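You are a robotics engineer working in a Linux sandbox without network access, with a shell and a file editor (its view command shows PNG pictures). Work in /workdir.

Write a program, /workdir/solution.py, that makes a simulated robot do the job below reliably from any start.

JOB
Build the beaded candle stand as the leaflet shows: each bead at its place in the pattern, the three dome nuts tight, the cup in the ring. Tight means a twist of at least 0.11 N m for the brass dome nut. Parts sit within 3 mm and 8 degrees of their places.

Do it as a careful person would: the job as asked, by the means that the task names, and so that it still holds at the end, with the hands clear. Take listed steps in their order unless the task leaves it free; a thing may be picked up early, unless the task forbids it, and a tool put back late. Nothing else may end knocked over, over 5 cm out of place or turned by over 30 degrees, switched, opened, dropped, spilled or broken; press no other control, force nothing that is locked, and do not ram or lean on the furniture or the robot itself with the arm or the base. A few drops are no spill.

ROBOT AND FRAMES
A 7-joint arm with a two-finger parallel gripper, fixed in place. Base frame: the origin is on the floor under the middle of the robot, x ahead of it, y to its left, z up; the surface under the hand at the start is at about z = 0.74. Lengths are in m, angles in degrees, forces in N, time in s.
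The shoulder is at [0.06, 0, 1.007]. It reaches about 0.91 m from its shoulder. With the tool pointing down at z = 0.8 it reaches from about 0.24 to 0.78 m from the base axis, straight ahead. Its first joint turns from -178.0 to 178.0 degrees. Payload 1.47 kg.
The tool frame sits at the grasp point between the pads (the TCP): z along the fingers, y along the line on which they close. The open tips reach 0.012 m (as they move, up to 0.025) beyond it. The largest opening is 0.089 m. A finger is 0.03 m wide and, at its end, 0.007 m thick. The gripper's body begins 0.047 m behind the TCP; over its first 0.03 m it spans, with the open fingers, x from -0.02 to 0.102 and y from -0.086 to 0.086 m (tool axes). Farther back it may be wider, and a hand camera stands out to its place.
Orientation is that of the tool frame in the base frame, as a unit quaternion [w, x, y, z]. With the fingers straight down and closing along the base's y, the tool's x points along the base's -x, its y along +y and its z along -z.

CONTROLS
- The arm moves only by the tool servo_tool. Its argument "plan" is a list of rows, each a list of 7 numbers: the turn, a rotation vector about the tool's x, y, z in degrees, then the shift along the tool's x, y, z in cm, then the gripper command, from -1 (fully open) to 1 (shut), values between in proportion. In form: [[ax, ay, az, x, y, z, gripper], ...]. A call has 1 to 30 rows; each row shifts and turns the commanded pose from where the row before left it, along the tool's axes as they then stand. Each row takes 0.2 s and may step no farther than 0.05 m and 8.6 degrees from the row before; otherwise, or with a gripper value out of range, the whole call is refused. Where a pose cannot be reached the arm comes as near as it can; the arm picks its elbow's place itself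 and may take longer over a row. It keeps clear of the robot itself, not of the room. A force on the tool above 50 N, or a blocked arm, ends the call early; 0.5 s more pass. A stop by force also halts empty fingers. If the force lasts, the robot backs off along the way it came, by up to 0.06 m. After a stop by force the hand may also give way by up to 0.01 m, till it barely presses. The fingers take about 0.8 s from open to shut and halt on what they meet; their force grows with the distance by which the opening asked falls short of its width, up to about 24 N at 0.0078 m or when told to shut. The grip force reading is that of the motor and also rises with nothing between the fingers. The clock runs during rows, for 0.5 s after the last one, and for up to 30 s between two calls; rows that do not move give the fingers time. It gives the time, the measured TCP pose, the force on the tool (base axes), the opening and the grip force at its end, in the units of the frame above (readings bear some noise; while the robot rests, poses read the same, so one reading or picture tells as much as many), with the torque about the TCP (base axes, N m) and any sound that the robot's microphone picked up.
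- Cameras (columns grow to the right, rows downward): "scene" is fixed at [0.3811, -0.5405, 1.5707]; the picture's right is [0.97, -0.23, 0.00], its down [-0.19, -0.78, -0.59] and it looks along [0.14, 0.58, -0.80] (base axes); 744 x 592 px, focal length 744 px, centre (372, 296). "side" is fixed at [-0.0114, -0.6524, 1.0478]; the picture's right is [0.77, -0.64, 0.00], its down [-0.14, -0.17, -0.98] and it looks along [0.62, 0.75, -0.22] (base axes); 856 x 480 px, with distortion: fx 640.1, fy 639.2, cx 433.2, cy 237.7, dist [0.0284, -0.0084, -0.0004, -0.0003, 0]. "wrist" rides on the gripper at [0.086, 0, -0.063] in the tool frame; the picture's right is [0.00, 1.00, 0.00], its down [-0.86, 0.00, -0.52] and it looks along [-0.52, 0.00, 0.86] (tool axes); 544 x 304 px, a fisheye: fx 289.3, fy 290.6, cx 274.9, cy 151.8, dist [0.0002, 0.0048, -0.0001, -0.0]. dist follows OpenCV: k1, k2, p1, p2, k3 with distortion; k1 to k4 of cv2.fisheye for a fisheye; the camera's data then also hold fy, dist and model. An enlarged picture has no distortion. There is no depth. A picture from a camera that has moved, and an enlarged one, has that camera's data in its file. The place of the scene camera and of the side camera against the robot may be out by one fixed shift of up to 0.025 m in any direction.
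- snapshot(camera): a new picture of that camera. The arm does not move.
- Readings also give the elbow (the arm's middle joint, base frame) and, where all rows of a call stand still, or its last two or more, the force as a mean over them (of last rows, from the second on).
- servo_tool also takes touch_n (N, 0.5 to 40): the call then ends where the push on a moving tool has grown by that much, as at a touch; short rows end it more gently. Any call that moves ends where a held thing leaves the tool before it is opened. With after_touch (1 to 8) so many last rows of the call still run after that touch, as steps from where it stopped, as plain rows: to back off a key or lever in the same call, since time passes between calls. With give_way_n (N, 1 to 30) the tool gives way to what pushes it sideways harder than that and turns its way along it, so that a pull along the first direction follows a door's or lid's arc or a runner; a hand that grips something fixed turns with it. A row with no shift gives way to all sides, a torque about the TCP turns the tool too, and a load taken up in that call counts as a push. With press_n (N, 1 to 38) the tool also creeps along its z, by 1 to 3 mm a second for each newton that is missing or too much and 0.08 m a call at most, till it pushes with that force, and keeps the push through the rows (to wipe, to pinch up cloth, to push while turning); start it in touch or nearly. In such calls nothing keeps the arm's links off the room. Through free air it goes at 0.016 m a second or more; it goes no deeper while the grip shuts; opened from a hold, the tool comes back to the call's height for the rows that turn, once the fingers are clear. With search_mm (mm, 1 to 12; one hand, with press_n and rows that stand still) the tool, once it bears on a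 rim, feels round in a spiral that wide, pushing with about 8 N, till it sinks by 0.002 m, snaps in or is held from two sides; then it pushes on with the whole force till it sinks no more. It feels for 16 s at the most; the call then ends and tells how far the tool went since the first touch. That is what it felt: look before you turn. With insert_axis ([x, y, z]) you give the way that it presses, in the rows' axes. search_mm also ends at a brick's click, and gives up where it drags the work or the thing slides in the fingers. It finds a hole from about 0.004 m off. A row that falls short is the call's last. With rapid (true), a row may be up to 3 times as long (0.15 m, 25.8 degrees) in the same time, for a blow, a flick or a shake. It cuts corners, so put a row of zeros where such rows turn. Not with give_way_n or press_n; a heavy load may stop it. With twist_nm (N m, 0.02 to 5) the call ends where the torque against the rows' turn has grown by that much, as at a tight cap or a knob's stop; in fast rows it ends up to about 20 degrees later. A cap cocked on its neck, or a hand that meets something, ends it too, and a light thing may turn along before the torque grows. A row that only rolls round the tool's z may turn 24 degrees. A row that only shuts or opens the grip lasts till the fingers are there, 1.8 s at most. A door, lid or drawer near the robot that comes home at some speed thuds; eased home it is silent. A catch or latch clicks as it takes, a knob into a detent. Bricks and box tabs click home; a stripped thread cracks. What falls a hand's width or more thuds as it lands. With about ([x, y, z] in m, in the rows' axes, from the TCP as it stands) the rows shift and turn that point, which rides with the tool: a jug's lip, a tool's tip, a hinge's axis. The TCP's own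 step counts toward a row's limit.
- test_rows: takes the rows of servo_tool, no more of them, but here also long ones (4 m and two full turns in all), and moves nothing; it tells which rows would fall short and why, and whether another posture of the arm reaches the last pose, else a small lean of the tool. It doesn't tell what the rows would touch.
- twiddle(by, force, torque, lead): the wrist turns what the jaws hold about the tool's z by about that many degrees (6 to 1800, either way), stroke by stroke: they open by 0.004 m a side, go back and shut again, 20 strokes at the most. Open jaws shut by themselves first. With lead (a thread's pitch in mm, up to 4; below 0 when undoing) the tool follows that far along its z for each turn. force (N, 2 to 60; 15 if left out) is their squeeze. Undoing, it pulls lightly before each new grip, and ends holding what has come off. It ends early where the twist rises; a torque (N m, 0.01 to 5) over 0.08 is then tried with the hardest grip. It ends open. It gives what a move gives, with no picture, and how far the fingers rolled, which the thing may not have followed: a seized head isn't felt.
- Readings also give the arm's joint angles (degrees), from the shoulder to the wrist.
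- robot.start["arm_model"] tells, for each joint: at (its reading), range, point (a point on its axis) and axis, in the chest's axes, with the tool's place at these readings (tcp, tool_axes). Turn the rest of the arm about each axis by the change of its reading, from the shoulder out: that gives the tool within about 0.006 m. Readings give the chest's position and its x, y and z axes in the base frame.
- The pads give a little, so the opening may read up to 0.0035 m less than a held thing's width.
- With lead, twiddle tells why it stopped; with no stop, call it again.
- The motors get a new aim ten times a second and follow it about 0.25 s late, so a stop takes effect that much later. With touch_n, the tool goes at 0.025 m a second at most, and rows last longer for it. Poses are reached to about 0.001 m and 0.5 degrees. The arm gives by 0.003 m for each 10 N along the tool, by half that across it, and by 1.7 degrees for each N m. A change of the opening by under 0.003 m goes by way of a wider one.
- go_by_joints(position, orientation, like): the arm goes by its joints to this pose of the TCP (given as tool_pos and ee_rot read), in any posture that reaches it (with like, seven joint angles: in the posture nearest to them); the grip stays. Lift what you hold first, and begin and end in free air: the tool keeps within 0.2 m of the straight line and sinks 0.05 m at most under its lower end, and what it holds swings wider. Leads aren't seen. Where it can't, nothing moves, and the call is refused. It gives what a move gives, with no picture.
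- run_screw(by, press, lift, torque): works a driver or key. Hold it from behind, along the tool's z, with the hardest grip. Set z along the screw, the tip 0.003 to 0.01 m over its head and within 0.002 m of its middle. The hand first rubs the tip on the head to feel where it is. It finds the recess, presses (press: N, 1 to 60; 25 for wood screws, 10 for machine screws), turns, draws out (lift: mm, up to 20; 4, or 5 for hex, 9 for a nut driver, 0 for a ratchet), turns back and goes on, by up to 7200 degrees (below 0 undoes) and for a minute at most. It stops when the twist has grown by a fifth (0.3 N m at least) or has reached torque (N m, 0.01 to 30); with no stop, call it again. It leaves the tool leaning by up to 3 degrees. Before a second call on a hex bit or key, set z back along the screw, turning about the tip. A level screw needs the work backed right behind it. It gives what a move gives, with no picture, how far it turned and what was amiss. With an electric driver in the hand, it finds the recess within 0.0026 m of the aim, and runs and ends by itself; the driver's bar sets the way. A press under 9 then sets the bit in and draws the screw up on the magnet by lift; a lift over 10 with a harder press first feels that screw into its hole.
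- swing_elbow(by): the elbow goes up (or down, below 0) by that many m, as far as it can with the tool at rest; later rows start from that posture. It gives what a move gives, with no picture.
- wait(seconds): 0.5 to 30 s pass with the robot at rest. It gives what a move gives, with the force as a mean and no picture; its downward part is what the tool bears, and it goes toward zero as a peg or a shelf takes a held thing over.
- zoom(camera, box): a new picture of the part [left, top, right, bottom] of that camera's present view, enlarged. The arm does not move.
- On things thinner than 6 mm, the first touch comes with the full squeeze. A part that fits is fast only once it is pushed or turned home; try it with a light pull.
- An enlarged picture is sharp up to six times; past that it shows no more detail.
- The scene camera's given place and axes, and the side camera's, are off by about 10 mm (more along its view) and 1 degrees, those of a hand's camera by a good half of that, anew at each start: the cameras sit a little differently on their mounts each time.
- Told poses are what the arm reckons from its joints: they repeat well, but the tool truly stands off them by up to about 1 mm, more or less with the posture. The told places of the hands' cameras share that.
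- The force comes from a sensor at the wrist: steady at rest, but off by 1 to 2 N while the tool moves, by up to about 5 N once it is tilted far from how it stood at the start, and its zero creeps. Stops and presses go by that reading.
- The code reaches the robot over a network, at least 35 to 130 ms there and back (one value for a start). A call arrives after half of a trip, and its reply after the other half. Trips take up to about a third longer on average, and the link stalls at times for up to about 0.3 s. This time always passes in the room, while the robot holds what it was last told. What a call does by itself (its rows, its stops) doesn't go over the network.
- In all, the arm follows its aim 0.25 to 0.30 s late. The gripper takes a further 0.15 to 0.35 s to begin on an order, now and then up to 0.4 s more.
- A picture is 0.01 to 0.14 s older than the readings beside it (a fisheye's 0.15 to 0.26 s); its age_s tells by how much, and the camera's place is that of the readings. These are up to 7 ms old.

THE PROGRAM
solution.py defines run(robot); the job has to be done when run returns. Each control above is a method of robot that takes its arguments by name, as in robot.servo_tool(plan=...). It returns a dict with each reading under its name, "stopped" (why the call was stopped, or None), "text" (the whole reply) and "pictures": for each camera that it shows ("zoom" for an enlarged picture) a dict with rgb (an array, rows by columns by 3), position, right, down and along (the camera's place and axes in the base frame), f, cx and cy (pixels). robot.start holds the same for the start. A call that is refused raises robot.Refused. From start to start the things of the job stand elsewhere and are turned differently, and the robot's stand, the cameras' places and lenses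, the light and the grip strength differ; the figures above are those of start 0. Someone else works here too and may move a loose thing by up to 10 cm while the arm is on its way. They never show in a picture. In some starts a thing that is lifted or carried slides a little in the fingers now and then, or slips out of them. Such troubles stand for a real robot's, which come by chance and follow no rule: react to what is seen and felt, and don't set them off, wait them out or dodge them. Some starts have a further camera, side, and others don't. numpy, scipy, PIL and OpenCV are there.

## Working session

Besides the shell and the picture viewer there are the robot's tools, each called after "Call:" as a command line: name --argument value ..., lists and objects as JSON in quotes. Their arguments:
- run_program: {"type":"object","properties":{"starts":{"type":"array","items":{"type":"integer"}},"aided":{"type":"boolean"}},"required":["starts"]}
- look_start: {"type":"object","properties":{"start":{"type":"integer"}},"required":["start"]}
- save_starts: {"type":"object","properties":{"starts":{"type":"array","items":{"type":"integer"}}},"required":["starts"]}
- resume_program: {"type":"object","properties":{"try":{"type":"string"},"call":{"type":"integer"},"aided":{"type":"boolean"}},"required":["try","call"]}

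Start 0 reads:
clock: 0.0
tool_pos: [0.4097, 0.3381, 1.0341]
ee_rot: [0.0, 0.0, 1.0, 0.0]
ft_force: [0.0, 0.0, 0.0]
ft_torque: [0.0, 0.0, 0.0]
finger_gap: 0.0887
finger_force: 0.0
joint angles: [43.7, 1.4, 0.3, 104.2, 0.0, 74.4, -136.0]
elbow: [0.1029, 0.0419, 1.299]
chest position: [-0.0001, -0.0001, 1.007]
chest axes: [[1.0, 0.0004, 0.0], [-0.0004, 1.0, 0.0], [0.0, 0.0, 1.0]]
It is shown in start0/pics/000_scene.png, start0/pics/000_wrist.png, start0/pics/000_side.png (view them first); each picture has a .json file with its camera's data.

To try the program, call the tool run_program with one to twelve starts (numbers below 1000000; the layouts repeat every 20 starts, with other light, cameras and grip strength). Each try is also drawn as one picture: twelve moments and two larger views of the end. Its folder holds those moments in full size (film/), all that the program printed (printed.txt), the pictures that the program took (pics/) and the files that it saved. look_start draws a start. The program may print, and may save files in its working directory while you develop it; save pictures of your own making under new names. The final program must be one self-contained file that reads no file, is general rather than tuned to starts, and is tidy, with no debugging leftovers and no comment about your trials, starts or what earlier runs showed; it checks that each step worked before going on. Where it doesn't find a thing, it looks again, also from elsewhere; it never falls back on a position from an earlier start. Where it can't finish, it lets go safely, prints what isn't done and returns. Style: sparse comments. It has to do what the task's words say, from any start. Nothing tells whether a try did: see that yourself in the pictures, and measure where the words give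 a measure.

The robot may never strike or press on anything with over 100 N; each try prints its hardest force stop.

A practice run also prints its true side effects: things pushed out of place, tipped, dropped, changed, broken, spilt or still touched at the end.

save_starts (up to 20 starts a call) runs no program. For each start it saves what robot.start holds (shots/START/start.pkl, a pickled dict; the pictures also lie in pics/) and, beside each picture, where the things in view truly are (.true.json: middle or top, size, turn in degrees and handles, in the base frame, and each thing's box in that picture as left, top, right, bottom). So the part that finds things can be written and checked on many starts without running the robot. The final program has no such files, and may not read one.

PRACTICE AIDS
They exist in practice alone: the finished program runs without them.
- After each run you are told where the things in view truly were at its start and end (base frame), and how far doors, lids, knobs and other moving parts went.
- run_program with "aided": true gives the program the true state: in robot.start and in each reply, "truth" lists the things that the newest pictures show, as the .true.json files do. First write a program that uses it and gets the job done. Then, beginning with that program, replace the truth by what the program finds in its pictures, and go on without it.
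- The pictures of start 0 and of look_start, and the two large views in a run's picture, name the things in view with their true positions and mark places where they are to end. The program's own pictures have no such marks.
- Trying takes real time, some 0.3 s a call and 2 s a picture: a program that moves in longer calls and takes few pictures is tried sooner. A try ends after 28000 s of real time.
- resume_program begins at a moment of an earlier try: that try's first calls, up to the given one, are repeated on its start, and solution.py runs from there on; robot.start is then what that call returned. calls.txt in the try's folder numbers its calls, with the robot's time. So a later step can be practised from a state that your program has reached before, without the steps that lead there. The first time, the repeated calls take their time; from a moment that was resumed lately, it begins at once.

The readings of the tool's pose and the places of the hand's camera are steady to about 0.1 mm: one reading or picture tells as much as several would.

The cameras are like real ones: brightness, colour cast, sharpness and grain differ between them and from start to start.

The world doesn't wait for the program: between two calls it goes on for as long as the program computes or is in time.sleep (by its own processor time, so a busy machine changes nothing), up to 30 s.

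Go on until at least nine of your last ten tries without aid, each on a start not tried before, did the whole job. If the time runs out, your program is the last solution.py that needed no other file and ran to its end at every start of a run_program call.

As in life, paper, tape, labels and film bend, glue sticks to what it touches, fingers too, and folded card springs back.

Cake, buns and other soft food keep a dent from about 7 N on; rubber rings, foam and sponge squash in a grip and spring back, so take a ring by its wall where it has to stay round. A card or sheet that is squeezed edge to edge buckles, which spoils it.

```bash
cd /workdir; ls -laR . | head -50; cat start0/pics/*.json; nproc; free -g; python3 -c "import cv2, scipy, numpy; print(cv2.__version__, scipy.__version__, numpy.__version__)"; pip list 2>/dev/null
```

```text
.:
total 16
drwxr-xr-x  4 agent agent 4096 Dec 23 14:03 .
drwxr-xr-x 22 root  root  4096 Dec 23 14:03 ..
drwxr-xr-x  2 agent agent 4096 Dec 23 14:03 pics
drwxr-xr-x  3 agent agent 4096 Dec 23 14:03 start0

./pics:
total 8
drwxr-xr-x 2 agent agent 4096 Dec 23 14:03 .
drwxr-xr-x 4 agent agent 4096 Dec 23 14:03 ..

./start0:
total 12
drwxr-xr-x 3 agent agent 4096 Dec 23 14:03 .
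drwxr-xr-x 4 agent agent 4096 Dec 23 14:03 ..
drwxr-xr-x 2 agent agent 4096 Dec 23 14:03 pics

./start0/pics:
total 1332
drwxr-xr-x 2 agent agent   4096 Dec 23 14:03 .
drwxr-xr-x 3 agent agent   4096 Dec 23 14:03 ..
-rw-r--r-- 1 agent agent    197 Jan  1  1970 000_scene.json
-rw-r--r-- 1 agent agent 600437 Jan  1  1970 000_scene.png
-rw-r--r-- 1 agent agent    280 Jan  1  1970 000_side.json
-rw-r--r-- 1 agent agent 506105 Jan  1  1970 000_side.png
-rw-r--r-- 1 agent agent    262 Jan  1  1970 000_wrist.json
-rw-r--r-- 1 agent agent 233402 Jan  1  1970 000_wrist.png
{"position": [0.3811, -0.5405, 1.5707], "right": [0.9729, -0.2313, 0.0], "down": [-0.186, -0.7822, -0.5946], "along": [0.1375, 0.5785, -0.804], "f": 744.1, "cx": 372.0, "cy": 296.0, "age_s": 0.093}{"position": [-0.0114, -0.6524, 1.0478], "right": [0.7704, -0.6376, 0.0], "down": [-0.1374, -0.1659, -0.9765], "along": [0.6227, 0.7523, -0.2154], "f": 640.1, "cx": 433.2, "cy": 237.7, "fy": 639.2, "dist": [0.0284, -0.0084, -0.0004, -0.0003, 0], "model": "radial", "age_s": 0.113}{"position": [0.3239, 0.3384, 1.0981], "right": [0.0, 1.0, -0.0001], "down": [0.855, 0.0, 0.5186], "along": [0.5186, -0.0002, -0.855], "f": 289.3, "cx": 274.9, "cy": 151.8, "fy": 290.6, "dist": [0.0002, 0.0048, -0.0001, -0.0], "model": "fisheye", "age_s": 0.215}2
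               total        used        free      shared  buff/cache   available
Mem:               3           0           3           0           0           3
Swap:              0           0           0
4.12.0 1.16.1 2.3.5
```

View /workdir/start0/pics/000_scene.png

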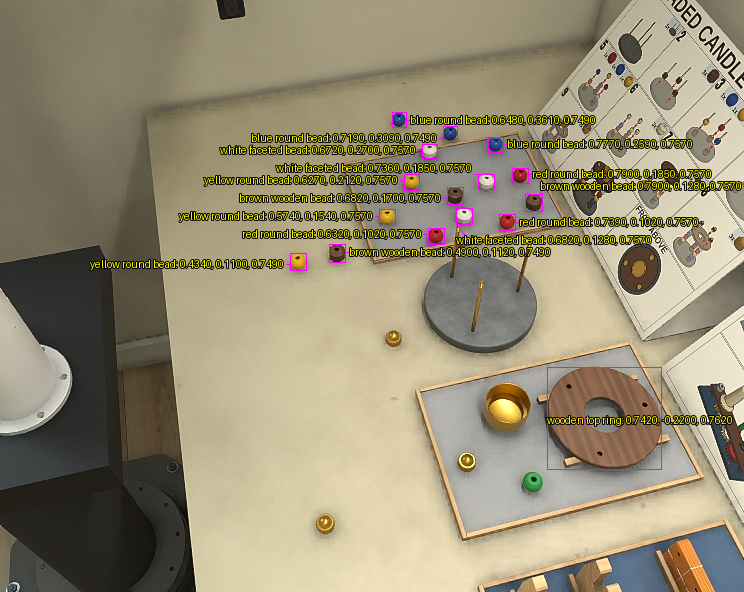

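View /workdir/start0/pics/000_wrist.png

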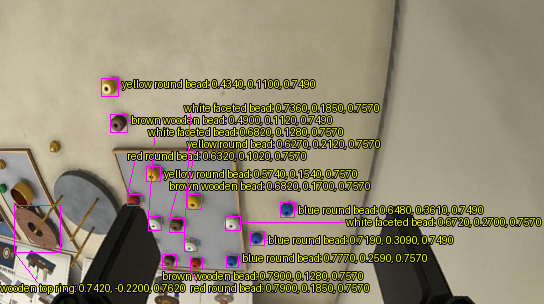

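View /workdir/start0/pics/000_side.png

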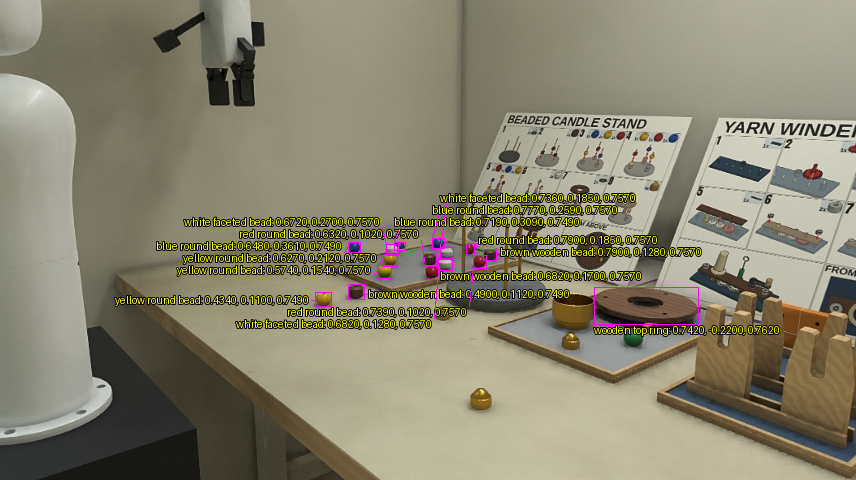

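Call:
save_starts --starts '[0,1,2,3,4,5,6,7,8,9,10,11,12,13,14,15,16,17,18,19]'

```text
shots/0: start.pkl, pics/000_scene.true.json, pics/000_wrist.true.json, pics/000_side.true.json
shots/1: start.pkl, pics/000_scene.true.json, pics/000_wrist.true.json, pics/000_side.true.json
shots/2: start.pkl, pics/000_scene.true.json, pics/000_wrist.true.json, pics/000_side.true.json
shots/3: start.pkl, pics/000_scene.true.json, pics/000_wrist.true.json, pics/000_side.true.json
shots/4: start.pkl, pics/000_scene.true.json, pics/000_wrist.true.json, pics/000_side.true.json
shots/5: start.pkl, pics/000_scene.true.json, pics/000_wrist.true.json, pics/000_side.true.json
shots/6: start.pkl, pics/000_scene.true.json, pics/000_wrist.true.json, pics/000_side.true.json
shots/7: start.pkl, pics/000_scene.true.json, pics/000_wrist.true.json, pics/000_side.true.json
shots/8: start.pkl, pics/000_scene.true.json, pics/000_wrist.true.json, pics/000_side.true.json
shots/9: start.pkl, pics/000_scene.true.json, pics/000_wrist.true.json, pics/000_side.true.json
shots/10: start.pkl, pics/000_scene.true.json, pics/000_wrist.true.json, pics/000_side.true.json
shots/11: start.pkl, pics/000_scene.true.json, pics/000_wrist.true.json, pics/000_side.true.json
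shots/12: start.pkl, pics/000_scene.true.json, pics/000_wrist.true.json, pics/000_side.true.json
shots/13: start.pkl, pics/000_scene.true.json, pics/000_wrist.true.json, pics/000_side.true.json
shots/14: start.pkl, pics/000_scene.true.json, pics/000_wrist.true.json, pics/000_side.true.json
shots/15: start.pkl, pics/000_scene.true.json, pics/000_wrist.true.json, pics/000_side.true.json
shots/16: start.pkl, pics/000_scene.true.json, pics/000_wrist.true.json, pics/000_side.true.json
shots/17: start.pkl, pics/000_scene.true.json, pics/000_wrist.true.json, pics/000_side.true.json
shots/18: start.pkl, pics/000_scene.true.json, pics/000_wrist.true.json, pics/000_side.true.json
shots/19: start.pkl, pics/000_scene.true.json, pics/000_wrist.true.json, pics/000_side.true.json
```

```bash
cd /workdir; ls -R shots/0 shots/1; cat shots/0/pics/000_scene.true.json; echo; python3 -c "
import pickle
d=pickle.load(open('shots/0/start.pkl','rb'))
for k,v in d.items():
    if k=='pictures':
        for c,p in v.items(): print(c,{kk:(vv if kk!='rgb' else vv.shape) for kk,vv in p.items()})
    else: print(k,v)
"
```

```text
shots/0:
pics
start.pkl

shots/0/pics:
000_scene.json
000_scene.png
000_scene.true.json
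000_side.json
000_side.png
000_side.true.json
000_wrist.json
000_wrist.png
000_wrist.true.json

shots/1:
pics
start.pkl

shots/1/pics:
000_scene.json
000_scene.png
000_scene.true.json
000_side.json
000_side.png
000_side.true.json
000_wrist.json
000_wrist.png
000_wrist.true.json
{"time_s": 0.0, "things": [{"name": "brown wooden bead", "centre": [0.79, 0.128, 0.757], "size": [0.023, 0.023, 0.018], "yaw": -90.0, "tilt": 0, "foot_top_z": [0.748, 0.766], "box": [525, 194, 542, 211]}, {"name": "brown wooden bead", "centre": [0.49, 0.112, 0.749], "size": [0.023, 0.023, 0.018], "yaw": -55.0, "tilt": 0, "foot_top_z": [0.74, 0.758], "box": [329, 244, 345, 262]}, {"name": "brown wooden bead", "centre": [0.682, 0.17, 0.757], "size": [0.023, 0.023, 0.018], "yaw": -179.0, "tilt": 0, "foot_top_z": [0.748, 0.766], "box": [447, 187, 463, 204]}, {"name": "red round bead", "centre": [0.632, 0.102, 0.757], "size": [0.023, 0.023, 0.018], "yaw": 127.0, "tilt": 0, "foot_top_z": [0.748, 0.766], "box": [428, 228, 444, 244]}, {"name": "yellow round bead", "centre": [0.434, 0.11, 0.749], "size": [0.023, 0.023, 0.018], "yaw": -55.0, "tilt": 0, "foot_top_z": [0.74, 0.758], "box": [290, 253, 306, 270]}, {"name": "blue round bead", "centre": [0.648, 0.361, 0.749], "size": [0.023, 0.023, 0.018], "yaw": -157.0, "tilt": 0, "foot_top_z": [0.74, 0.758], "box": [392, 112, 406, 127]}, {"name": "blue round bead", "centre": [0.719, 0.309, 0.749], "size": [0.023, 0.023, 0.018], "yaw": 128.0, "tilt": 0, "foot_top_z": [0.74, 0.758], "box": [443, 126, 457, 141]}, {"name": "red round bead", "centre": [0.79, 0.185, 0.757], "size": [0.023, 0.023, 0.018], "yaw": -90.0, "tilt": 0, "foot_top_z": [0.748, 0.766], "box": [512, 168, 528, 183]}, {"name": "yellow round bead", "centre": [0.574, 0.154, 0.757], "size": [0.023, 0.023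, 0.018], "yaw": 91.0, "tilt": 0, "foot_top_z": [0.748, 0.766], "box": [379, 209, 395, 225]}, {"name": "yellow round bead", "centre": [0.627, 0.212, 0.757], "size": [0.023, 0.023, 0.018], "yaw": 79.0, "tilt": 0, "foot_top_z": [0.748, 0.766], "box": [404, 174, 419, 190]}, {"name": "blue round bead", "centre": [0.777, 0.259, 0.757], "size": [0.023, 0.023, 0.018], "yaw": -179.0, "tilt": 0, "foot_top_z": [0.748, 0.766], "box": [488, 137, 503, 152]}, {"name": "red round bead", "centre": [0.739, 0.102, 0.757], "size": [0.023, 0.023, 0.018], "yaw": 67.0, "tilt": 0, "foot_top_z": [0.748, 0.766], "box": [499, 214, 515, 230]}, {"name": "white faceted bead", "centre": [0.682, 0.128, 0.757], "size": [0.023, 0.023, 0.018], "yaw": -90.0, "tilt": 0, "foot_top_z": [0.748, 0.766], "box": [456, 208, 472, 224]}, {"name": "white faceted bead", "centre": [0.736, 0.185, 0.757], "size": [0.023, 0.023, 0.018], "yaw": -90.0, "tilt": 0, "foot_top_z": [0.748, 0.766], "box": [478, 174, 494, 189]}, {"name": "white faceted bead", "centre": [0.672, 0.27, 0.757], "size": [0.023, 0.023, 0.018], "yaw": -170.0, "tilt": 0, "foot_top_z": [0.748, 0.766], "box": [422, 144, 437, 158]}, {"name": "wooden top ring", "centre": [0.742, -0.22, 0.762], "size": [0.132, 0.132, 0.008], "yaw": -90.0, "tilt": 0, "foot_top_z": [0.758, 0.766], "box": [547, 367, 661, 469]}]}
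stopped None
text clock: 0.0
tool_pos: [0.4097, 0.3381, 1.0341]
ee_rot: [0.0, 0.0, 1.0, 0.0]
ft_force: [0.0, 0.0, 0.0]
ft_torque: [0.0, 0.0, 0.0]
finger_gap: 0.0887
finger_force: 0.0
joint angles: [43.7, 1.4, 0.3, 104.2, 0.0, 74.4, -136.0]
elbow: [0.1029, 0.0419, 1.299]
chest position: [-0.0001, -0.0001, 1.007]
chest axes: [[1.0, 0.0004, 0.0], [-0.0004, 1.0, 0.0], [0.0, 0.0, 1.0]]
clock 0.0
tool_pos [0.4097, 0.3381, 1.0341]
ee_rot [0.0, 0.0, 1.0, 0.0]
ft_force [0.0, 0.0, 0.0]
ft_torque [0.0, 0.0, 0.0]
finger_gap 0.0887
finger_force 0.0
joint angles [43.7, 1.4, 0.3, 104.2, 0.0, 74.4, -136.0]
elbow [0.1029, 0.0419, 1.299]
chest position [-0.0001, -0.0001, 1.007]
chest axes [[1.0, 0.0004, 0.0], [-0.0004, 1.0, 0.0], [0.0, 0.0, 1.0]]
scene {'position': array([ 0.3811, -0.5405,  1.5707]), 'right': array([ 0.9729, -0.2313,  0.    ]), 'down': array([-0.186 , -0.7822, -0.5946]), 'along': array([ 0.1375,  0.5785, -0.804 ]), 'f': 744.1, 'cx': 372.0, 'cy': 296.0, 'age_s': 0.093, 'rgb': (592, 744, 3)}
wrist {'position': array([0.3239, 0.3384, 1.0981]), 'right': array([ 0.e+00,  1.e+00, -1.e-04]), 'down': array([0.855 , 0.    , 0.5186]), 'along': array([ 5.186e-01, -2.000e-04, -8.550e-01]), 'f': 289.3, 'cx': 274.9, 'cy': 151.8, 'fy': 290.6, 'dist': array([ 0.0002,  0.0048, -0.0001, -0.    ]), 'model': 'fisheye', 'age_s': 0.215, 'rgb': (304, 544, 3)}
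side {'position': array([-0.0114, -0.6524,  1.0478]), 'right': array([ 0.7704, -0.6376,  0.    ]), 'down': array([-0.1374, -0.1659, -0.9765]), 'along': array([ 0.6227,  0.7523, -0.2154]), 'f': 640.1, 'cx': 433.2, 'cy': 237.7, 'fy': 639.2, 'dist': array([ 0.0284, -0.0084, -0.0004, -0.0003,  0.    ]), 'model': 'radial', 'age_s': 0.113, 'rgb': (480, 856, 3)}
arm_model {'at': [43.71, 1.41, 0.31, 104.2, -0.01, 74.41, -135.99], 'range': [[-175.0, 175.0], [-116.0, 118.0], [-175.0, 175.0], [-3.0, 181.0], [-175.0, 175.0], [-95.0, 178.0], [-175.0, 175.0]], 'point': [[0.06, 0.0, 0.0], [0.06, 0.0, 0.0], [0.0652, 0.005, 0.2929], [0.103, 0.0415, 0.2916], [0.3552, 0.2852, 0.2741], [0.3552, 0.2852, 0.2741], [0.4098, 0.338, 0.1771]], 'axis': [[0.0, 0.0, 1.0], [-0.6911, 0.7228, 0.0], [0.0178, 0.017, 0.9997], [-0.6949, 0.7191, 0.0001], [0.6926, 0.6693, -0.2691], [-0.6949, 0.7191, -0.0001], [-0.0001, -0.0002, -1.0]], 'slides': [False, False, False, False, False, False, False], 'tcp': [0.4098, 0.3379, 0.0273], 'tool_axes': [[-1.0, -0.0003, 0.0001], [-0.0003, 1.0, -0.0002], [-0.0001, -0.0002, -1.0]]}
```

```bash
cd /workdir; mkdir -p tmp; python3 -c "
import pickle, numpy as np, cv2
ims=[]
for s in range(20):
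    d=pickle.load(open(f'shots/{s}/start.pkl','rb'))
    print(s,d['tool_pos'],d['ee_rot'],d['chest position'],d['joint angles'],list(d['pictures']),d['pictures']['scene']['position'],d['pictures']['scene']['f'],d['pictures']['scene']['rgb'].shape, d['pictures']['wrist']['f'],d['pictures']['wrist']['rgb'].shape)
    im=d['pictures']['scene']['rgb'][:,:,::-1].copy()
    cv2.putText(im,str(s),(10,30),0,1,(0,0,255),2)
    ims.append(im)
for k in range(5):
    a=ims[4*k:4*k+4]
    cv2.imwrite(f'tmp/scenes{k}.png',np.vstack([np.hstack(a[:2]),np.hstack(a[2:])]))
"
```

```text
0 [0.4097, 0.3381, 1.0341] [0.0, 0.0, 1.0, 0.0] [-0.0001, -0.0001, 1.007] [43.7, 1.4, 0.3, 104.2, 0.0, 74.4, -136.0] ['scene', 'wrist', 'side'] [ 0.3811 -0.5405  1.5707] 744.1 (592, 744, 3) 289.3 (304, 544, 3)
1 [0.3838, -0.259, 1.0588] [0.0, -0.001, 1.0, 0.0] [-0.0001, 0.0, 1.0069] [-36.2, -12.6, -2.2, 115.1, -0.5, 77.4, 141.8] ['scene', 'wrist', 'side'] [ 0.8251 -0.6136  1.3828] 654.3 (592, 744, 3) 289.3 (304, 544, 3)
2 [0.4186, -0.2607, 1.0177] [0.001, -0.001, 1.0, 0.0] [-0.0, 0.0001, 1.007] [-38.3, -6.7, 2.1, 115.9, 0.3, 70.7, 143.6] ['scene', 'wrist', 'side'] [ 0.8606 -0.5767  1.3453] 657.8 (592, 744, 3) 289.3 (304, 544, 3)
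3 [0.3216, 0.3404, 1.0552] [0.0, -0.001, 1.0, 0.0] [-0.0001, -0.0, 1.007] [51.0, -9.7, 1.4, 112.8, 0.2, 76.9, -127.8] ['scene', 'wrist', 'side'] [ 0.1301 -0.5763  1.3297] 707.5 (592, 744, 3) 289.3 (304, 544, 3)
4 [0.3935, -0.213, 1.0774] [0.0, 0.0, 1.0, 0.0] [-0.0, 0.0001, 1.0071] [-38.9, -16.1, 5.4, 115.4, 1.5, 80.8, 146.0] ['scene', 'wrist', 'side'] [-0.0574 -0.6783  1.3559] 739.5 (592, 744, 3) 289.3 (304, 544, 3)
5 [0.254, 0.2662, 1.0544] [0.0, 0.0, 1.0, 0.0] [0.0, 0.0002, 1.0072] [53.6, -29.3, 0.3, 129.9, 0.1, 79.4, -126.2] ['scene', 'wrist', 'side'] [ 0.2933 -0.6929  1.4389] 719.9 (592, 744, 3) 289.3 (304, 544, 3)
6 [0.457, 0.0748, 1.0786] [0.0, 0.0, 1.0, 0.001] [-0.0, 0.0002, 1.0071] [91.2, -38.3, -57.9, 111.8, -31.6, 90.8, -140.7] ['scene', 'wrist', 'side'] [ 0.3055 -0.5756  1.3749] 735.6 (592, 744, 3) 289.3 (304, 544, 3)
7 [0.4517, 0.2848, 0.9919] [0.0, -0.001, 1.0, 0.0] [0.0, 0.0001, 1.0069] [31.2, 1.9, 4.8, 110.5, -0.1, 67.6, -144.0] ['scene', 'wrist', 'side'] [ 0.1897 -0.4905  1.5787] 685.0 (592, 744, 3) 289.3 (304, 544, 3)
8 [0.3378, 0.4103, 0.9912] [0.002, -0.002, 1.0, -0.002] [0.0, -0.0001, 1.0071] [55.4, 4.0, 0.7, 108.2, -0.5, 67.8, -123.9] ['scene', 'wrist', 'side'] [ 0.0206 -0.4092  1.555 ] 813.3 (592, 744, 3) 289.3 (304, 544, 3)
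9 [0.375, 0.1625, 1.0163] [0.0, 0.0, 1.0, 0.0] [-0.0001, -0.0001, 1.007] [65.6, -28.9, -31.6, 131.6, -15.3, 74.1, -138.4] ['scene', 'wrist', 'side'] [ 0.4029 -0.6857  1.4341] 747.3 (592, 744, 3) 289.3 (304, 544, 3)
10 [0.4511, -0.1012, 1.0018] [-0.001, -0.001, 1.0, 0.0] [-0.0, -0.0, 1.007] [-99.9, -47.5, 64.2, 122.3, 41.7, 84.9, 129.8] ['scene', 'wrist', 'side'] [ 0.85   -0.6743  1.8253] 813.3 (592, 744, 3) 289.3 (304, 544, 3)
11 [0.4088, 0.2165, 1.0491] [0.0, 0.0, 1.0, 0.0] [-0.0001, -0.0001, 1.0071] [59.5, -14.8, -24.4, 117.3, -6.2, 76.3, -142.7] ['scene', 'wrist', 'side'] [ 0.3273 -0.646   1.4896] 744.8 (592, 744, 3) 289.3 (304, 544, 3)
12 [0.431, 0.2582, 1.0028] [0.001, -0.001, 1.0, 0.001] [-0.0001, 0.0, 1.0071] [34.6, -4.7, 0.2, 116.2, 0.0, 68.3, -145.3] ['scene', 'wrist', 'side'] [ 0.3565 -0.632   1.5539] 808.2 (592, 744, 3) 289.3 (304, 544, 3)
13 [0.4375, 0.0066, 0.9965] [0.001, 0.0, 1.0, 0.0] [-0.0001, -0.0, 1.007] [80.4, -49.4, -59.5, 128.0, -41.1, 84.4, -142.5] ['scene', 'wrist', 'side'] [ 0.2319 -0.726   1.4061] 758.2 (592, 744, 3) 289.3 (304, 544, 3)
14 [0.3931, 0.3588, 1.035] [0.0, -0.001, 1.0, 0.0] [-0.0, -0.0001, 1.0071] [47.2, 2.0, -0.1, 103.4, 0.0, 74.6, -132.9] ['scene', 'wrist', 'side'] [ 0.1432 -0.3888  1.6239] 756.9 (592, 744, 3) 289.3 (304, 544, 3)
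15 [0.464, -0.0051, 1.0292] [0.001, 0.0, 1.0, 0.0] [-0.0001, 0.0001, 1.007] [82.6, -44.0, -61.5, 119.0, -37.8, 86.6, -147.7] ['scene', 'wrist', 'side'] [ 0.2089 -0.6191  1.4278] 720.7 (592, 744, 3) 289.3 (304, 544, 3)
16 [0.4445, -0.0295, 1.0313] [0.001, -0.001, 1.0, 0.0] [-0.0001, 0.0, 1.0071] [78.0, -48.8, -58.2, 121.6, -39.8, 89.6, -148.5] ['scene', 'wrist', 'side'] [ 0.2721 -0.6612  1.4124] 746.0 (592, 744, 3) 289.3 (304, 544, 3)
17 [0.2895, 0.2879, 1.0099] [0.0, 0.0, 1.0, 0.0] [0.0, -0.0001, 1.0069] [50.9, -21.1, 0.4, 130.9, 0.2, 70.2, -128.7] ['scene', 'wrist', 'side'] [ 0.3617 -0.6503  1.3689] 709.6 (592, 744, 3) 289.3 (304, 544, 3)
18 [0.3692, 0.1381, 0.998] [0.0, 0.0, 1.0, 0.0] [-0.0002, -0.0001, 1.0069] [71.6, -35.8, -38.7, 136.3, -22.3, 74.3, -135.0] ['scene', 'wrist', 'side'] [ 0.2009 -0.5008  1.5212] 705.6 (592, 744, 3) 289.3 (304, 544, 3)
19 [0.4438, -0.1394, 1.0589] [0.0, -0.001, 1.0, 0.0] [-0.0001, 0.0001, 1.0069] [-44.4, -15.0, 21.3, 116.2, 5.5, 77.8, 155.0] ['scene', 'wrist', 'side'] [ 0.3764 -0.6001  1.4335] 730.9 (592, 744, 3) 289.3 (304, 544, 3)
```

View /workdir/tmp/scenes0.png

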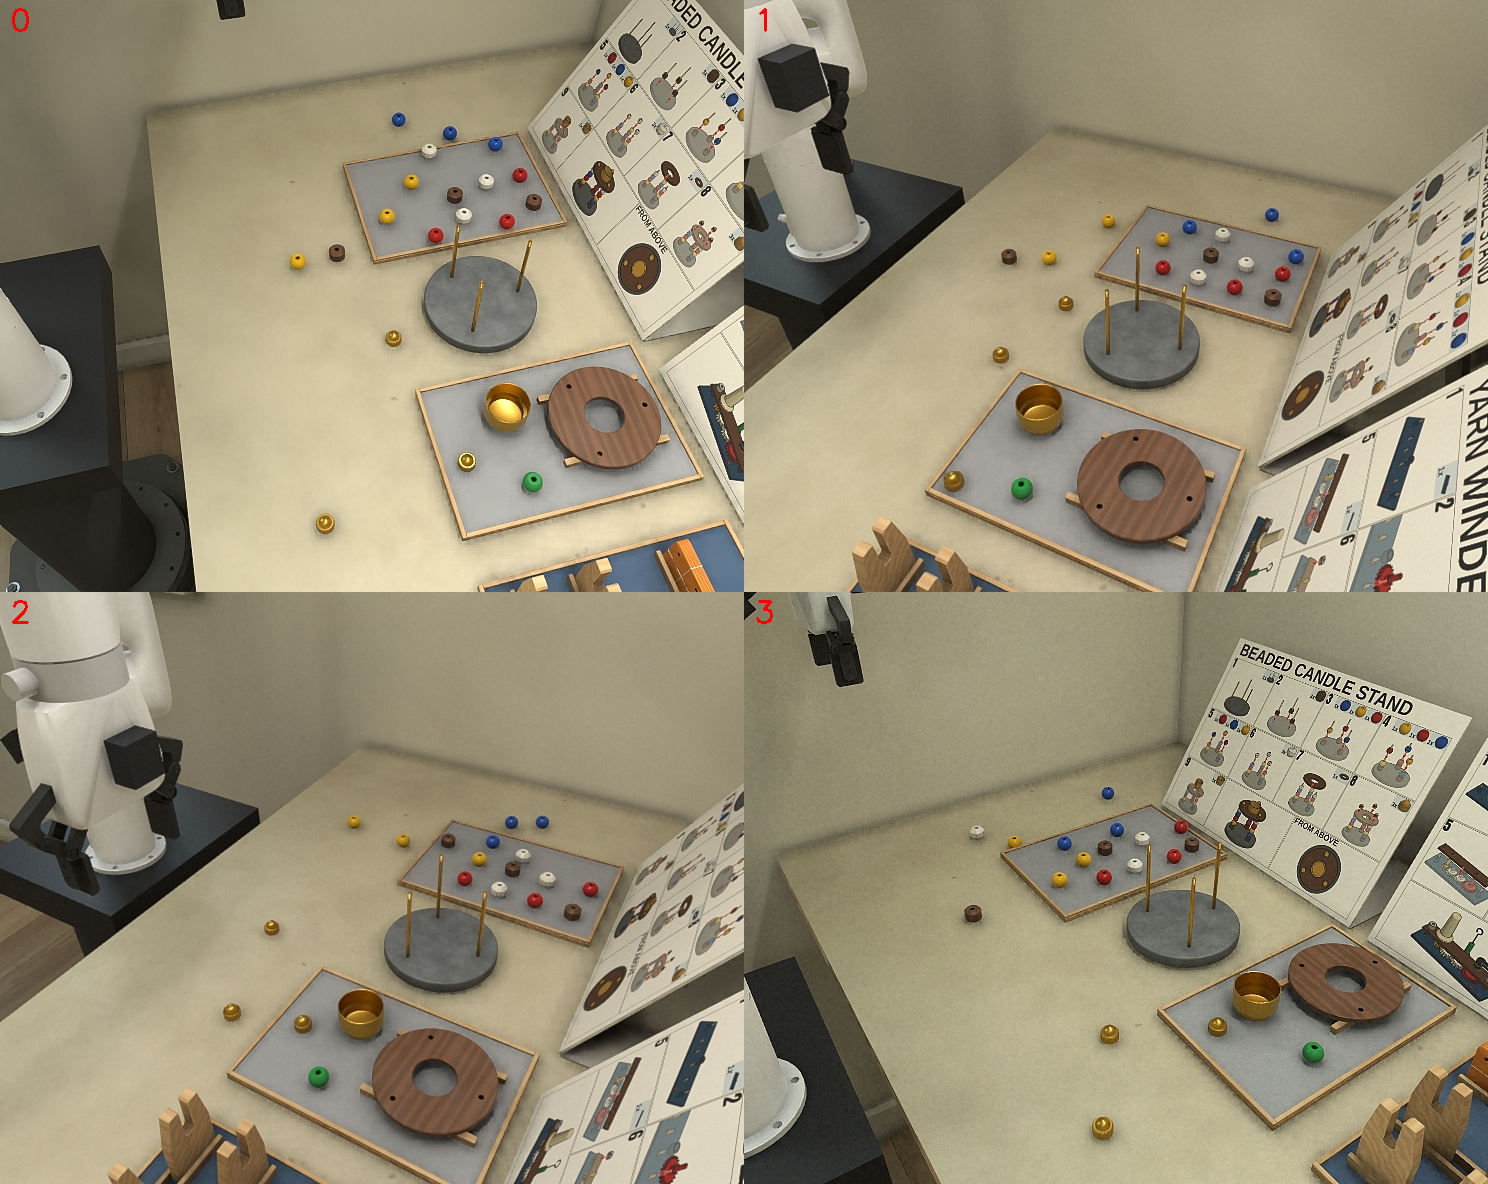

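```bash
cd /workdir; python3 -c "
import cv2, numpy as np
a=[cv2.resize(cv2.imread(f'tmp/scenes{k}.png'),None,fx=0.66,fy=0.66,interpolation=cv2.INTER_AREA) for k in range(1,5)]
cv2.imwrite('tmp/scenes_rest.png',np.vstack([np.hstack(a[:2]),np.hstack(a[2:])]))
"
python3 -c "
import json
for s in range(20):
    T={}
    for c in ['scene','side','wrist']:
        for t in json.load(open(f'shots/{s}/pics/000_{c}.true.json'))['things']:
            T[(t['name'],tuple(t['centre']))]=t
    names=set(k[0] for k in T)
    b=[k[1] for k in T if 'bead' in k[0]]
    import numpy as np
    b=np.array(b)
    print(s,len(T),[ (k[1],T[k]['yaw']) for k in T if 'bead' not in k[0]], b.min(0),b.max(0),'maxr',np.hypot(b[:,0]-0.06,b[:,1]).max().round(3),'mind',min(np.linalg.norm(p[:2]-q[:2]) for i,p in enumerate(b) for q in b[:i]).round(3), set(t['tilt'] for t in T.values()))
print(names)
"
```

```text
0 16 [((0.742, -0.22, 0.762), -90.0)] [0.434 0.102 0.749] [0.79  0.361 0.757] maxr 0.762 mind 0.042 {0}
1 16 [((0.692, -0.22, 0.762), -90.0)] [0.353 0.068 0.749] [0.748 0.342 0.757] maxr 0.727 mind 0.05 {0}
2 16 [((0.692, -0.17, 0.762), -90.0)] [0.344 0.178 0.749] [0.748 0.402 0.757] maxr 0.729 mind 0.041 {0}
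3 16 [((0.692, -0.22, 0.762), -90.0)] [0.387 0.117 0.749] [0.76  0.362 0.757] maxr 0.765 mind 0.044 {0}
4 16 [((0.692, -0.32, 0.762), -90.0)] [0.383 0.005 0.749] [0.757 0.198 0.758] maxr 0.705 mind 0.041 {0, 4}
5 16 [((0.692, -0.27, 0.762), -90.0)] [0.401 0.05  0.749] [0.757 0.317 0.757] maxr 0.758 mind 0.051 {0}
6 16 [((0.692, -0.12, 0.762), -90.0)] [0.431 0.068 0.749] [0.761 0.445 0.757] maxr 0.784 mind 0.042 {0}
7 16 [((0.692, -0.32, 0.762), -90.0)] [0.441 0.01  0.749] [0.74  0.232 0.757] maxr 0.685 mind 0.046 {0}
8 16 [((0.692, -0.17, 0.762), -90.0)] [0.309 0.14  0.749] [0.74  0.378 0.757] maxr 0.752 mind 0.044 {0}
9 16 [((0.737, -0.24, 0.762), -92.0)] [0.432 0.059 0.749] [0.805 0.362 0.757] maxr 0.769 mind 0.053 {0}
10 16 [((0.692, -0.22, 0.762), -90.0)] [0.4   0.102 0.749] [0.776 0.338 0.757] maxr 0.792 mind 0.037 {0, 100}
11 16 [((0.692, -0.27, 0.762), -90.0)] [0.419 0.058 0.749] [0.756 0.318 0.757] maxr 0.751 mind 0.043 {0, 180}
12 16 [((0.692, -0.27, 0.762), -90.0)] [0.346 0.038 0.749] [0.762 0.304 0.757] maxr 0.714 mind 0.047 {0}
13 16 [((0.683, -0.333, 0.762), -88.0)] [0.45  0.023 0.749] [0.74  0.249 0.757] maxr 0.712 mind 0.048 {0}
14 16 [((0.685, -0.281, 0.762), -89.0)] [0.42  0.055 0.749] [0.761 0.277 0.758] maxr 0.72 mind 0.044 {0, 4}
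15 16 [((0.693, -0.229, 0.762), -90.0)] [0.426 0.127 0.749] [0.755 0.358 0.757] maxr 0.748 mind 0.043 {0}
16 16 [((0.742, -0.22, 0.762), -90.0)] [0.419 0.07  0.749] [0.79  0.316 0.757] maxr 0.784 mind 0.044 {0}
17 16 [((0.692, -0.22, 0.762), -90.0)] [0.427 0.102 0.749] [0.801 0.34  0.757] maxr 0.811 mind 0.041 {0}
18 16 [((0.692, -0.22, 0.762), -90.0)] [0.449 0.099 0.749] [0.763 0.35  0.758] maxr 0.778 mind 0.049 {0, 4}
19 16 [((0.692, -0.22, 0.762), -90.0)] [0.332 0.041 0.749] [0.761 0.355 0.757] maxr 0.723 mind 0.044 {0, 1}
{'blue round bead', 'brown wooden bead', 'red round bead', 'white faceted bead', 'yellow round bead', 'wooden top ring'}
```

View /workdir/tmp/scenes_rest.png

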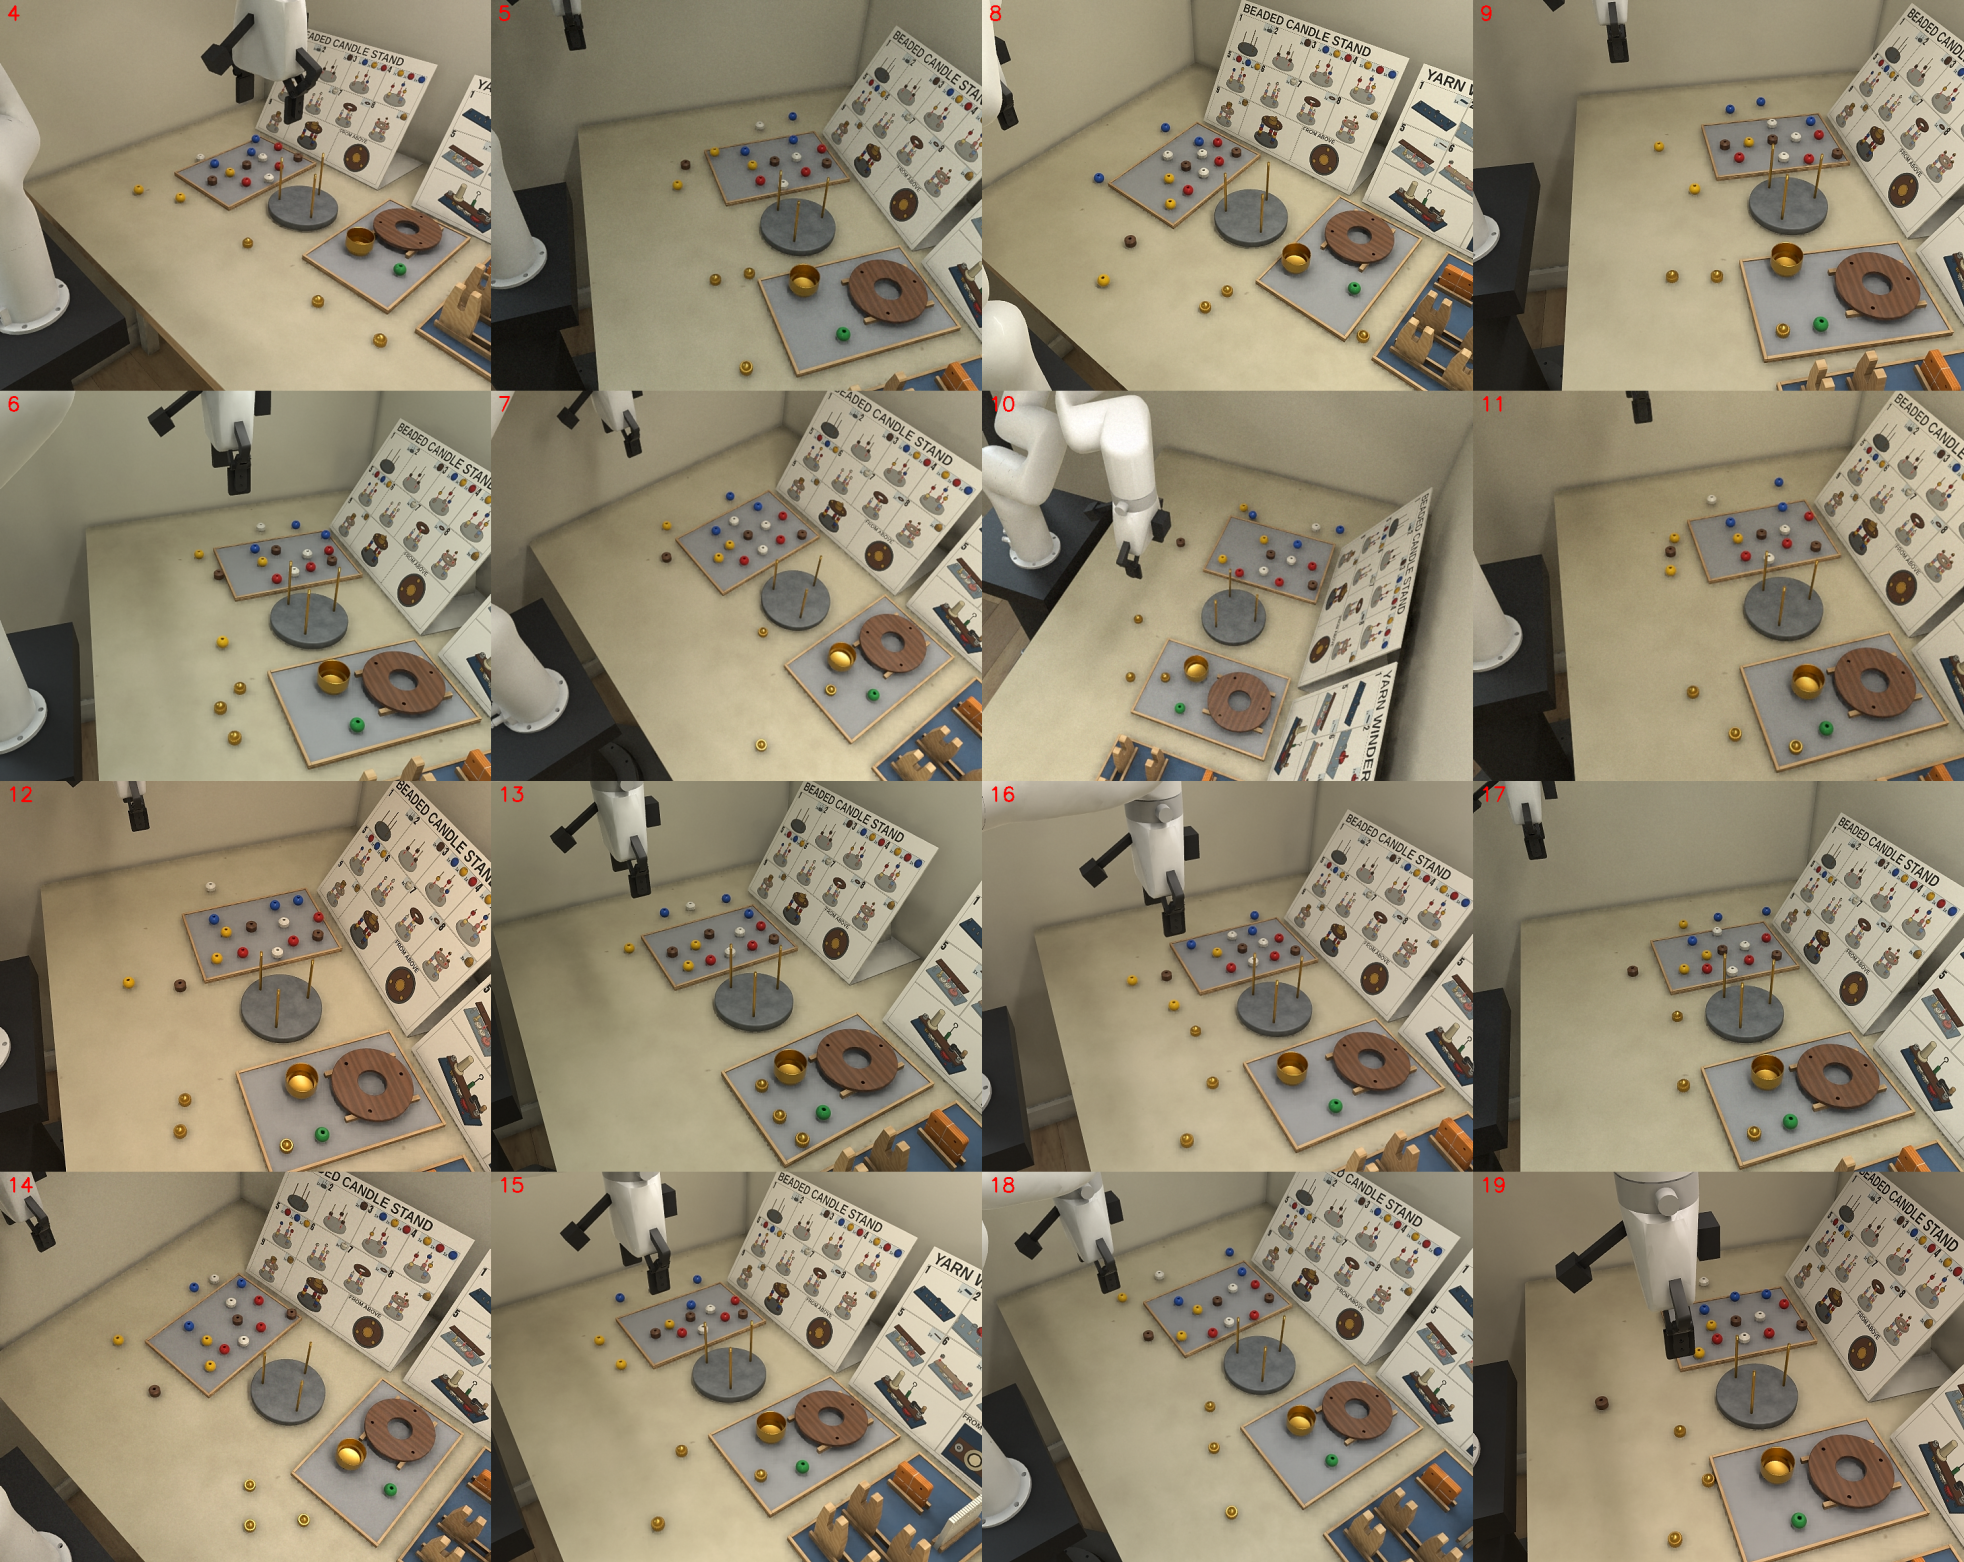

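```bash
cd /workdir; cat > lib0.py <<'EOF'
import numpy as np, cv2, pickle
from scipy.spatial.transform import Rotation as Rot
DOWN=np.array([[-1.,0,0],[0,1,0],[0,0,-1]])
def quat2R(q): return Rot.from_quat([q[1],q[2],q[3],q[0]]).as_matrix()
def Rz(a): return Rot.from_euler('z',a,degrees=True).as_matrix()
def Ry(a): return Rot.from_euler('y',a,degrees=True).as_matrix()
def rows_to(p0,R0,p1,R1,g,step=0.045,ang=8):
    rv=Rot.from_matrix(R0.T@R1).as_rotvec()
    n=int(max(1,np.ceil(np.linalg.norm(p1-p0)/step),np.ceil(np.degrees(np.linalg.norm(rv))/ang)))
    rows=[];R=R0
    for i in range(n):
        d=R.T@(p1-p0)/n*100
        rows.append([*map(float,np.degrees(rv)/n),*map(float,d),float(g)])
        R=R@Rot.from_rotvec(rv/n).as_matrix()
    return rows
class A:
    def __init__(s,robot): s.r=robot; s.last=robot.start; s.g=-1
    @property
    def p(s): return np.array(s.last['tool_pos'])
    @property
    def R(s): return quat2R(s.last['ee_rot'])
    def go(s,p,R=None,g=None,step=0.045,**kw):
        if g is not None: s.g=g
        rows=rows_to(s.p,s.R,np.array(p,float),s.R if R is None else R,s.g,step)
        for i in range(0,len(rows),30):
            s.last=s.r.servo_tool(plan=rows[i:i+30],**kw)
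        return s.last
EOF
cat lib0.py > solution.py; cat >> solution.py <<'EOF'
def run(robot):
    a=A(robot)
    r=robot.zoom(camera='scene',box=[410,40,744,340]); print(r['text']); print({k:(v if k!='rgb' else v.shape) for k,v in r['pictures']['zoom'].items()})
    r=a.go([0.62,0.07,1.0],Ry(-35)@DOWN); print(r['text'],list(r['pictures']),list(r))
    r=robot.snapshot(camera='wrist'); print(r['text'])
    for box in ([150,20,400,220],[170,40,290,130],[270,40,390,130],[170,110,290,200],[270,110,390,200]):
        r=robot.zoom(camera='wrist',box=box); print(r['text']); print({k:(v if k!='rgb' else v.shape) for k,v in r['pictures']['zoom'].items()})
    r=a.go([0.60,-0.02,0.90],DOWN); print(r['text'])
    r=robot.snapshot(camera='wrist')
    for box in ([120,0,424,304],[200,100,350,250]):
        r=robot.zoom(camera='wrist',box=box); print(r['text']); print({k:(v if k!='rgb' else v.shape) for k,v in r['pictures']['zoom'].items()})
    for x in (0.76,0.78,0.80,0.84,0.87):
        r=robot.test_rows(plan=rows_to(a.p,a.R,np.array([x,0,0.76]),DOWN,-1,step=1)); print(x,r)
    r=a.go([0.62,-0.22,0.88],DOWN); print(r['text'])
    r=robot.zoom(camera='wrist',box=[120,0,424,304])
    for g in (-0.5,0,0.25,0.5,0.75,1):
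        r=a.go(a.p,g=g); print(g,r['finger_gap'],r['finger_force'],r['clock'])
    r=robot.snapshot(camera='wrist')
EOF
```

```text
(no output)
```

Call:
run_program --starts '[3]' --aided true

```text
start 3: the program ran to its end; ended at 18 s after 26 calls; force stops 0; side effects: none; picture: runs/002_start3/film.png
truly, at the start (base frame, m): brown wooden bead middle [0.74, 0.128, 0.757], turned -90.0 degrees; brown wooden bead middle [0.387, 0.163, 0.749], turned -106.0 degrees; brown wooden bead middle [0.623, 0.195, 0.757], turned 149.0 degrees; red round bead middle [0.578, 0.128, 0.757], turned -90.0 degrees; yellow round bead middle [0.519, 0.299, 0.749], turned 94.0 degrees; blue round bead middle [0.578, 0.242, 0.757], turned -90.0 degrees; blue round bead middle [0.669, 0.231, 0.757], turned -40.0 degrees; red round bead middle [0.76, 0.181, 0.757], turned 164.0 degrees; yellow round bead middle [0.521, 0.158, 0.757], turned 98.0 degrees; yellow round bead middle [0.578, 0.185, 0.757], turned -90.0 degrees; blue round bead middle [0.735, 0.36, 0.749], turned 49.0 degrees; red round bead middle [0.697, 0.117, 0.757], turned -72.0 degrees; white faceted bead middle [0.632, 0.128, 0.757], turned -90.0 degrees; white faceted bead middle [0.686, 0.185, 0.757], turned -90.0 degrees; white faceted bead middle [0.484, 0.362, 0.749], turned 152.0 degrees; wooden top ring middle [0.692, -0.22, 0.762], turned -90.0 degrees
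truly, at the end (base frame, m): brown wooden bead middle [0.74, 0.128, 0.757], turned -90.0 degrees; brown wooden bead middle [0.387, 0.163, 0.749], turned -106.0 degrees; brown wooden bead middle [0.623, 0.195, 0.757], turned 149.0 degrees; red round bead middle [0.578, 0.128, 0.757], turned -90.0 degrees; yellow round bead middle [0.519, 0.299, 0.749], turned 94.0 degrees; blue round bead middle [0.578, 0.242, 0.757], turned -90.0 degrees; blue round bead middle [0.669, 0.231, 0.757], turned -40.0 degrees; red round bead middle [0.76, 0.181, 0.757], turned 164.0 degrees; yellow round bead middle [0.521, 0.158, 0.757], turned 98.0 degrees; yellow round bead middle [0.578, 0.185, 0.757], turned -90.0 degrees; blue round bead middle [0.735, 0.36, 0.749], turned 49.0 degrees; red round bead middle [0.697, 0.117, 0.757], turned -72.0 degrees; white faceted bead middle [0.632, 0.128, 0.757], turned -90.0 degrees; white faceted bead middle [0.686, 0.185, 0.757], turned -90.0 degrees; white faceted bead middle [0.484, 0.362, 0.749], turned 152.0 degrees; wooden top ring middle [0.692, -0.22, 0.762], turned -90.0 degrees
.748, 0.766]}, {'name': 'red round bead', 'centre': [0.578, 0.128, 0.757], 'size': [0.023, 0.023, 0.018], 'yaw': -90.0, 'tilt': 0, 'foot_top_z': [0.748, 0.766]}, {'name': 'yellow round bead', 'centre': [0.519, 0.299, 0.749], 'size': [0.023, 0.023, 0.018], 'yaw': 94.0, 'tilt': 0, 'foot_top_z': [0.74, 0.758]}, {'name': 'blue round bead', 'centre': [0.578, 0.242, 0.757], 'size': [0.023, 0.023, 0.018], 'yaw': -90.0, 'tilt': 0, 'foot_top_z': [0.748, 0.766]}, {'name': 'blue round bead', 'centre': [0.669, 0.231, 0.757], 'size': [0.023, 0.023, 0.018], 'yaw': -40.0, 'tilt': 0, 'foot_top_z': [0.748, 0.766]}, {'name': 'red round bead', 'centre': [0.76, 0.181, 0.757], 'size':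 [0.023, 0.023, 0.018], 'yaw': 164.0, 'tilt': 0, 'foot_top_z': [0.748, 0.766]}, {'name': 'yellow round bead', 'centre': [0.521, 0.158, 0.757], 'size': [0.023, 0.023, 0.018], 'yaw': 98.0, 'tilt': 0, 'foot_top_z': [0.748, 0.766]}, {'name': 'yellow round bead', 'centre': [0.578, 0.185, 0.757], 'size': [0.023, 0.023, 0.018], 'yaw': -90.0, 'tilt': 0, 'foot_top_z': [0.748, 0.766]}, {'name': 'blue round bead', 'centre': [0.735, 0.36, 0.749], 'size': [0.023, 0.023, 0.018], 'yaw': 49.0, 'tilt': 0, 'foot_top_z': [0.74, 0.758]}, {'name': 'red round bead', 'centre': [0.697, 0.117, 0.757], 'size': [0.023, 0.023, 0.018], 'yaw': -72.0, 'tilt': 0, 'foot_top_z': [0.748, 0.766]}, {'name': 'white faceted bead', 'centre': [0.632, 0.128, 0.757], 'size': [0.023, 0.023, 0.018], 'yaw': -90.0, 'tilt': 0, 'foot_top_z': [0.748, 0.766]}, {'name': 'white faceted bead', 'centre': [0.686, 0.185, 0.757], 'size': [0.023, 0.023, 0.018], 'yaw': -90.0, 'tilt': 0, 'foot_top_z': [0.748, 0.766]}, {'name': 'white faceted bead', 'centre': [0.484, 0.362, 0.749], 'size': [0.023, 0.023, 0.018], 'yaw': 152.0, 'tilt': 0, 'foot_top_z': [0.74, 0.758]}, {'name': 'wooden top ring', 'centre': [0.692, -0.22, 0.762], 'size': [0.132, 0.132, 0.008], 'yaw': -90.0, 'tilt': 0, 'foot_top_z': [0.758, 0.766]}], 'pictures': {}}
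clock: 8.9
tool_pos: [0.62, -0.2189, 0.8797]
ee_rot: [-0.001, 0.0, 1.0, -0.003]
ft_force: [0.1, 0.2, -0.5]
ft_torque: [-0.02, 0.02, 0.0]
finger_gap: 0.0887
finger_force: 0.1
joint angles: [-66.3, 49.2, 64.2, 88.2, -46.1, 72.1, -175.1]
elbow: [0.199, -0.198, 1.181]
joints allow a turn about the tool's z of: [360.0, 0.0]
chest position: [-0.0001, -0.0, 1.007]
chest axes: [[1.0, 0.0, 0.0], [0.0, 1.0, 0.0], [0.0, 0.0, 1.0]]
-0.5 0.0668 0.0 11.3
0 0.0447 0.1 12.6
0.25 0.0328 0.1 13.8
0.5 0.022 0.0 15.1
0.75 0.0107 0.2 16.4
1 0.0 22.8 17.7
```

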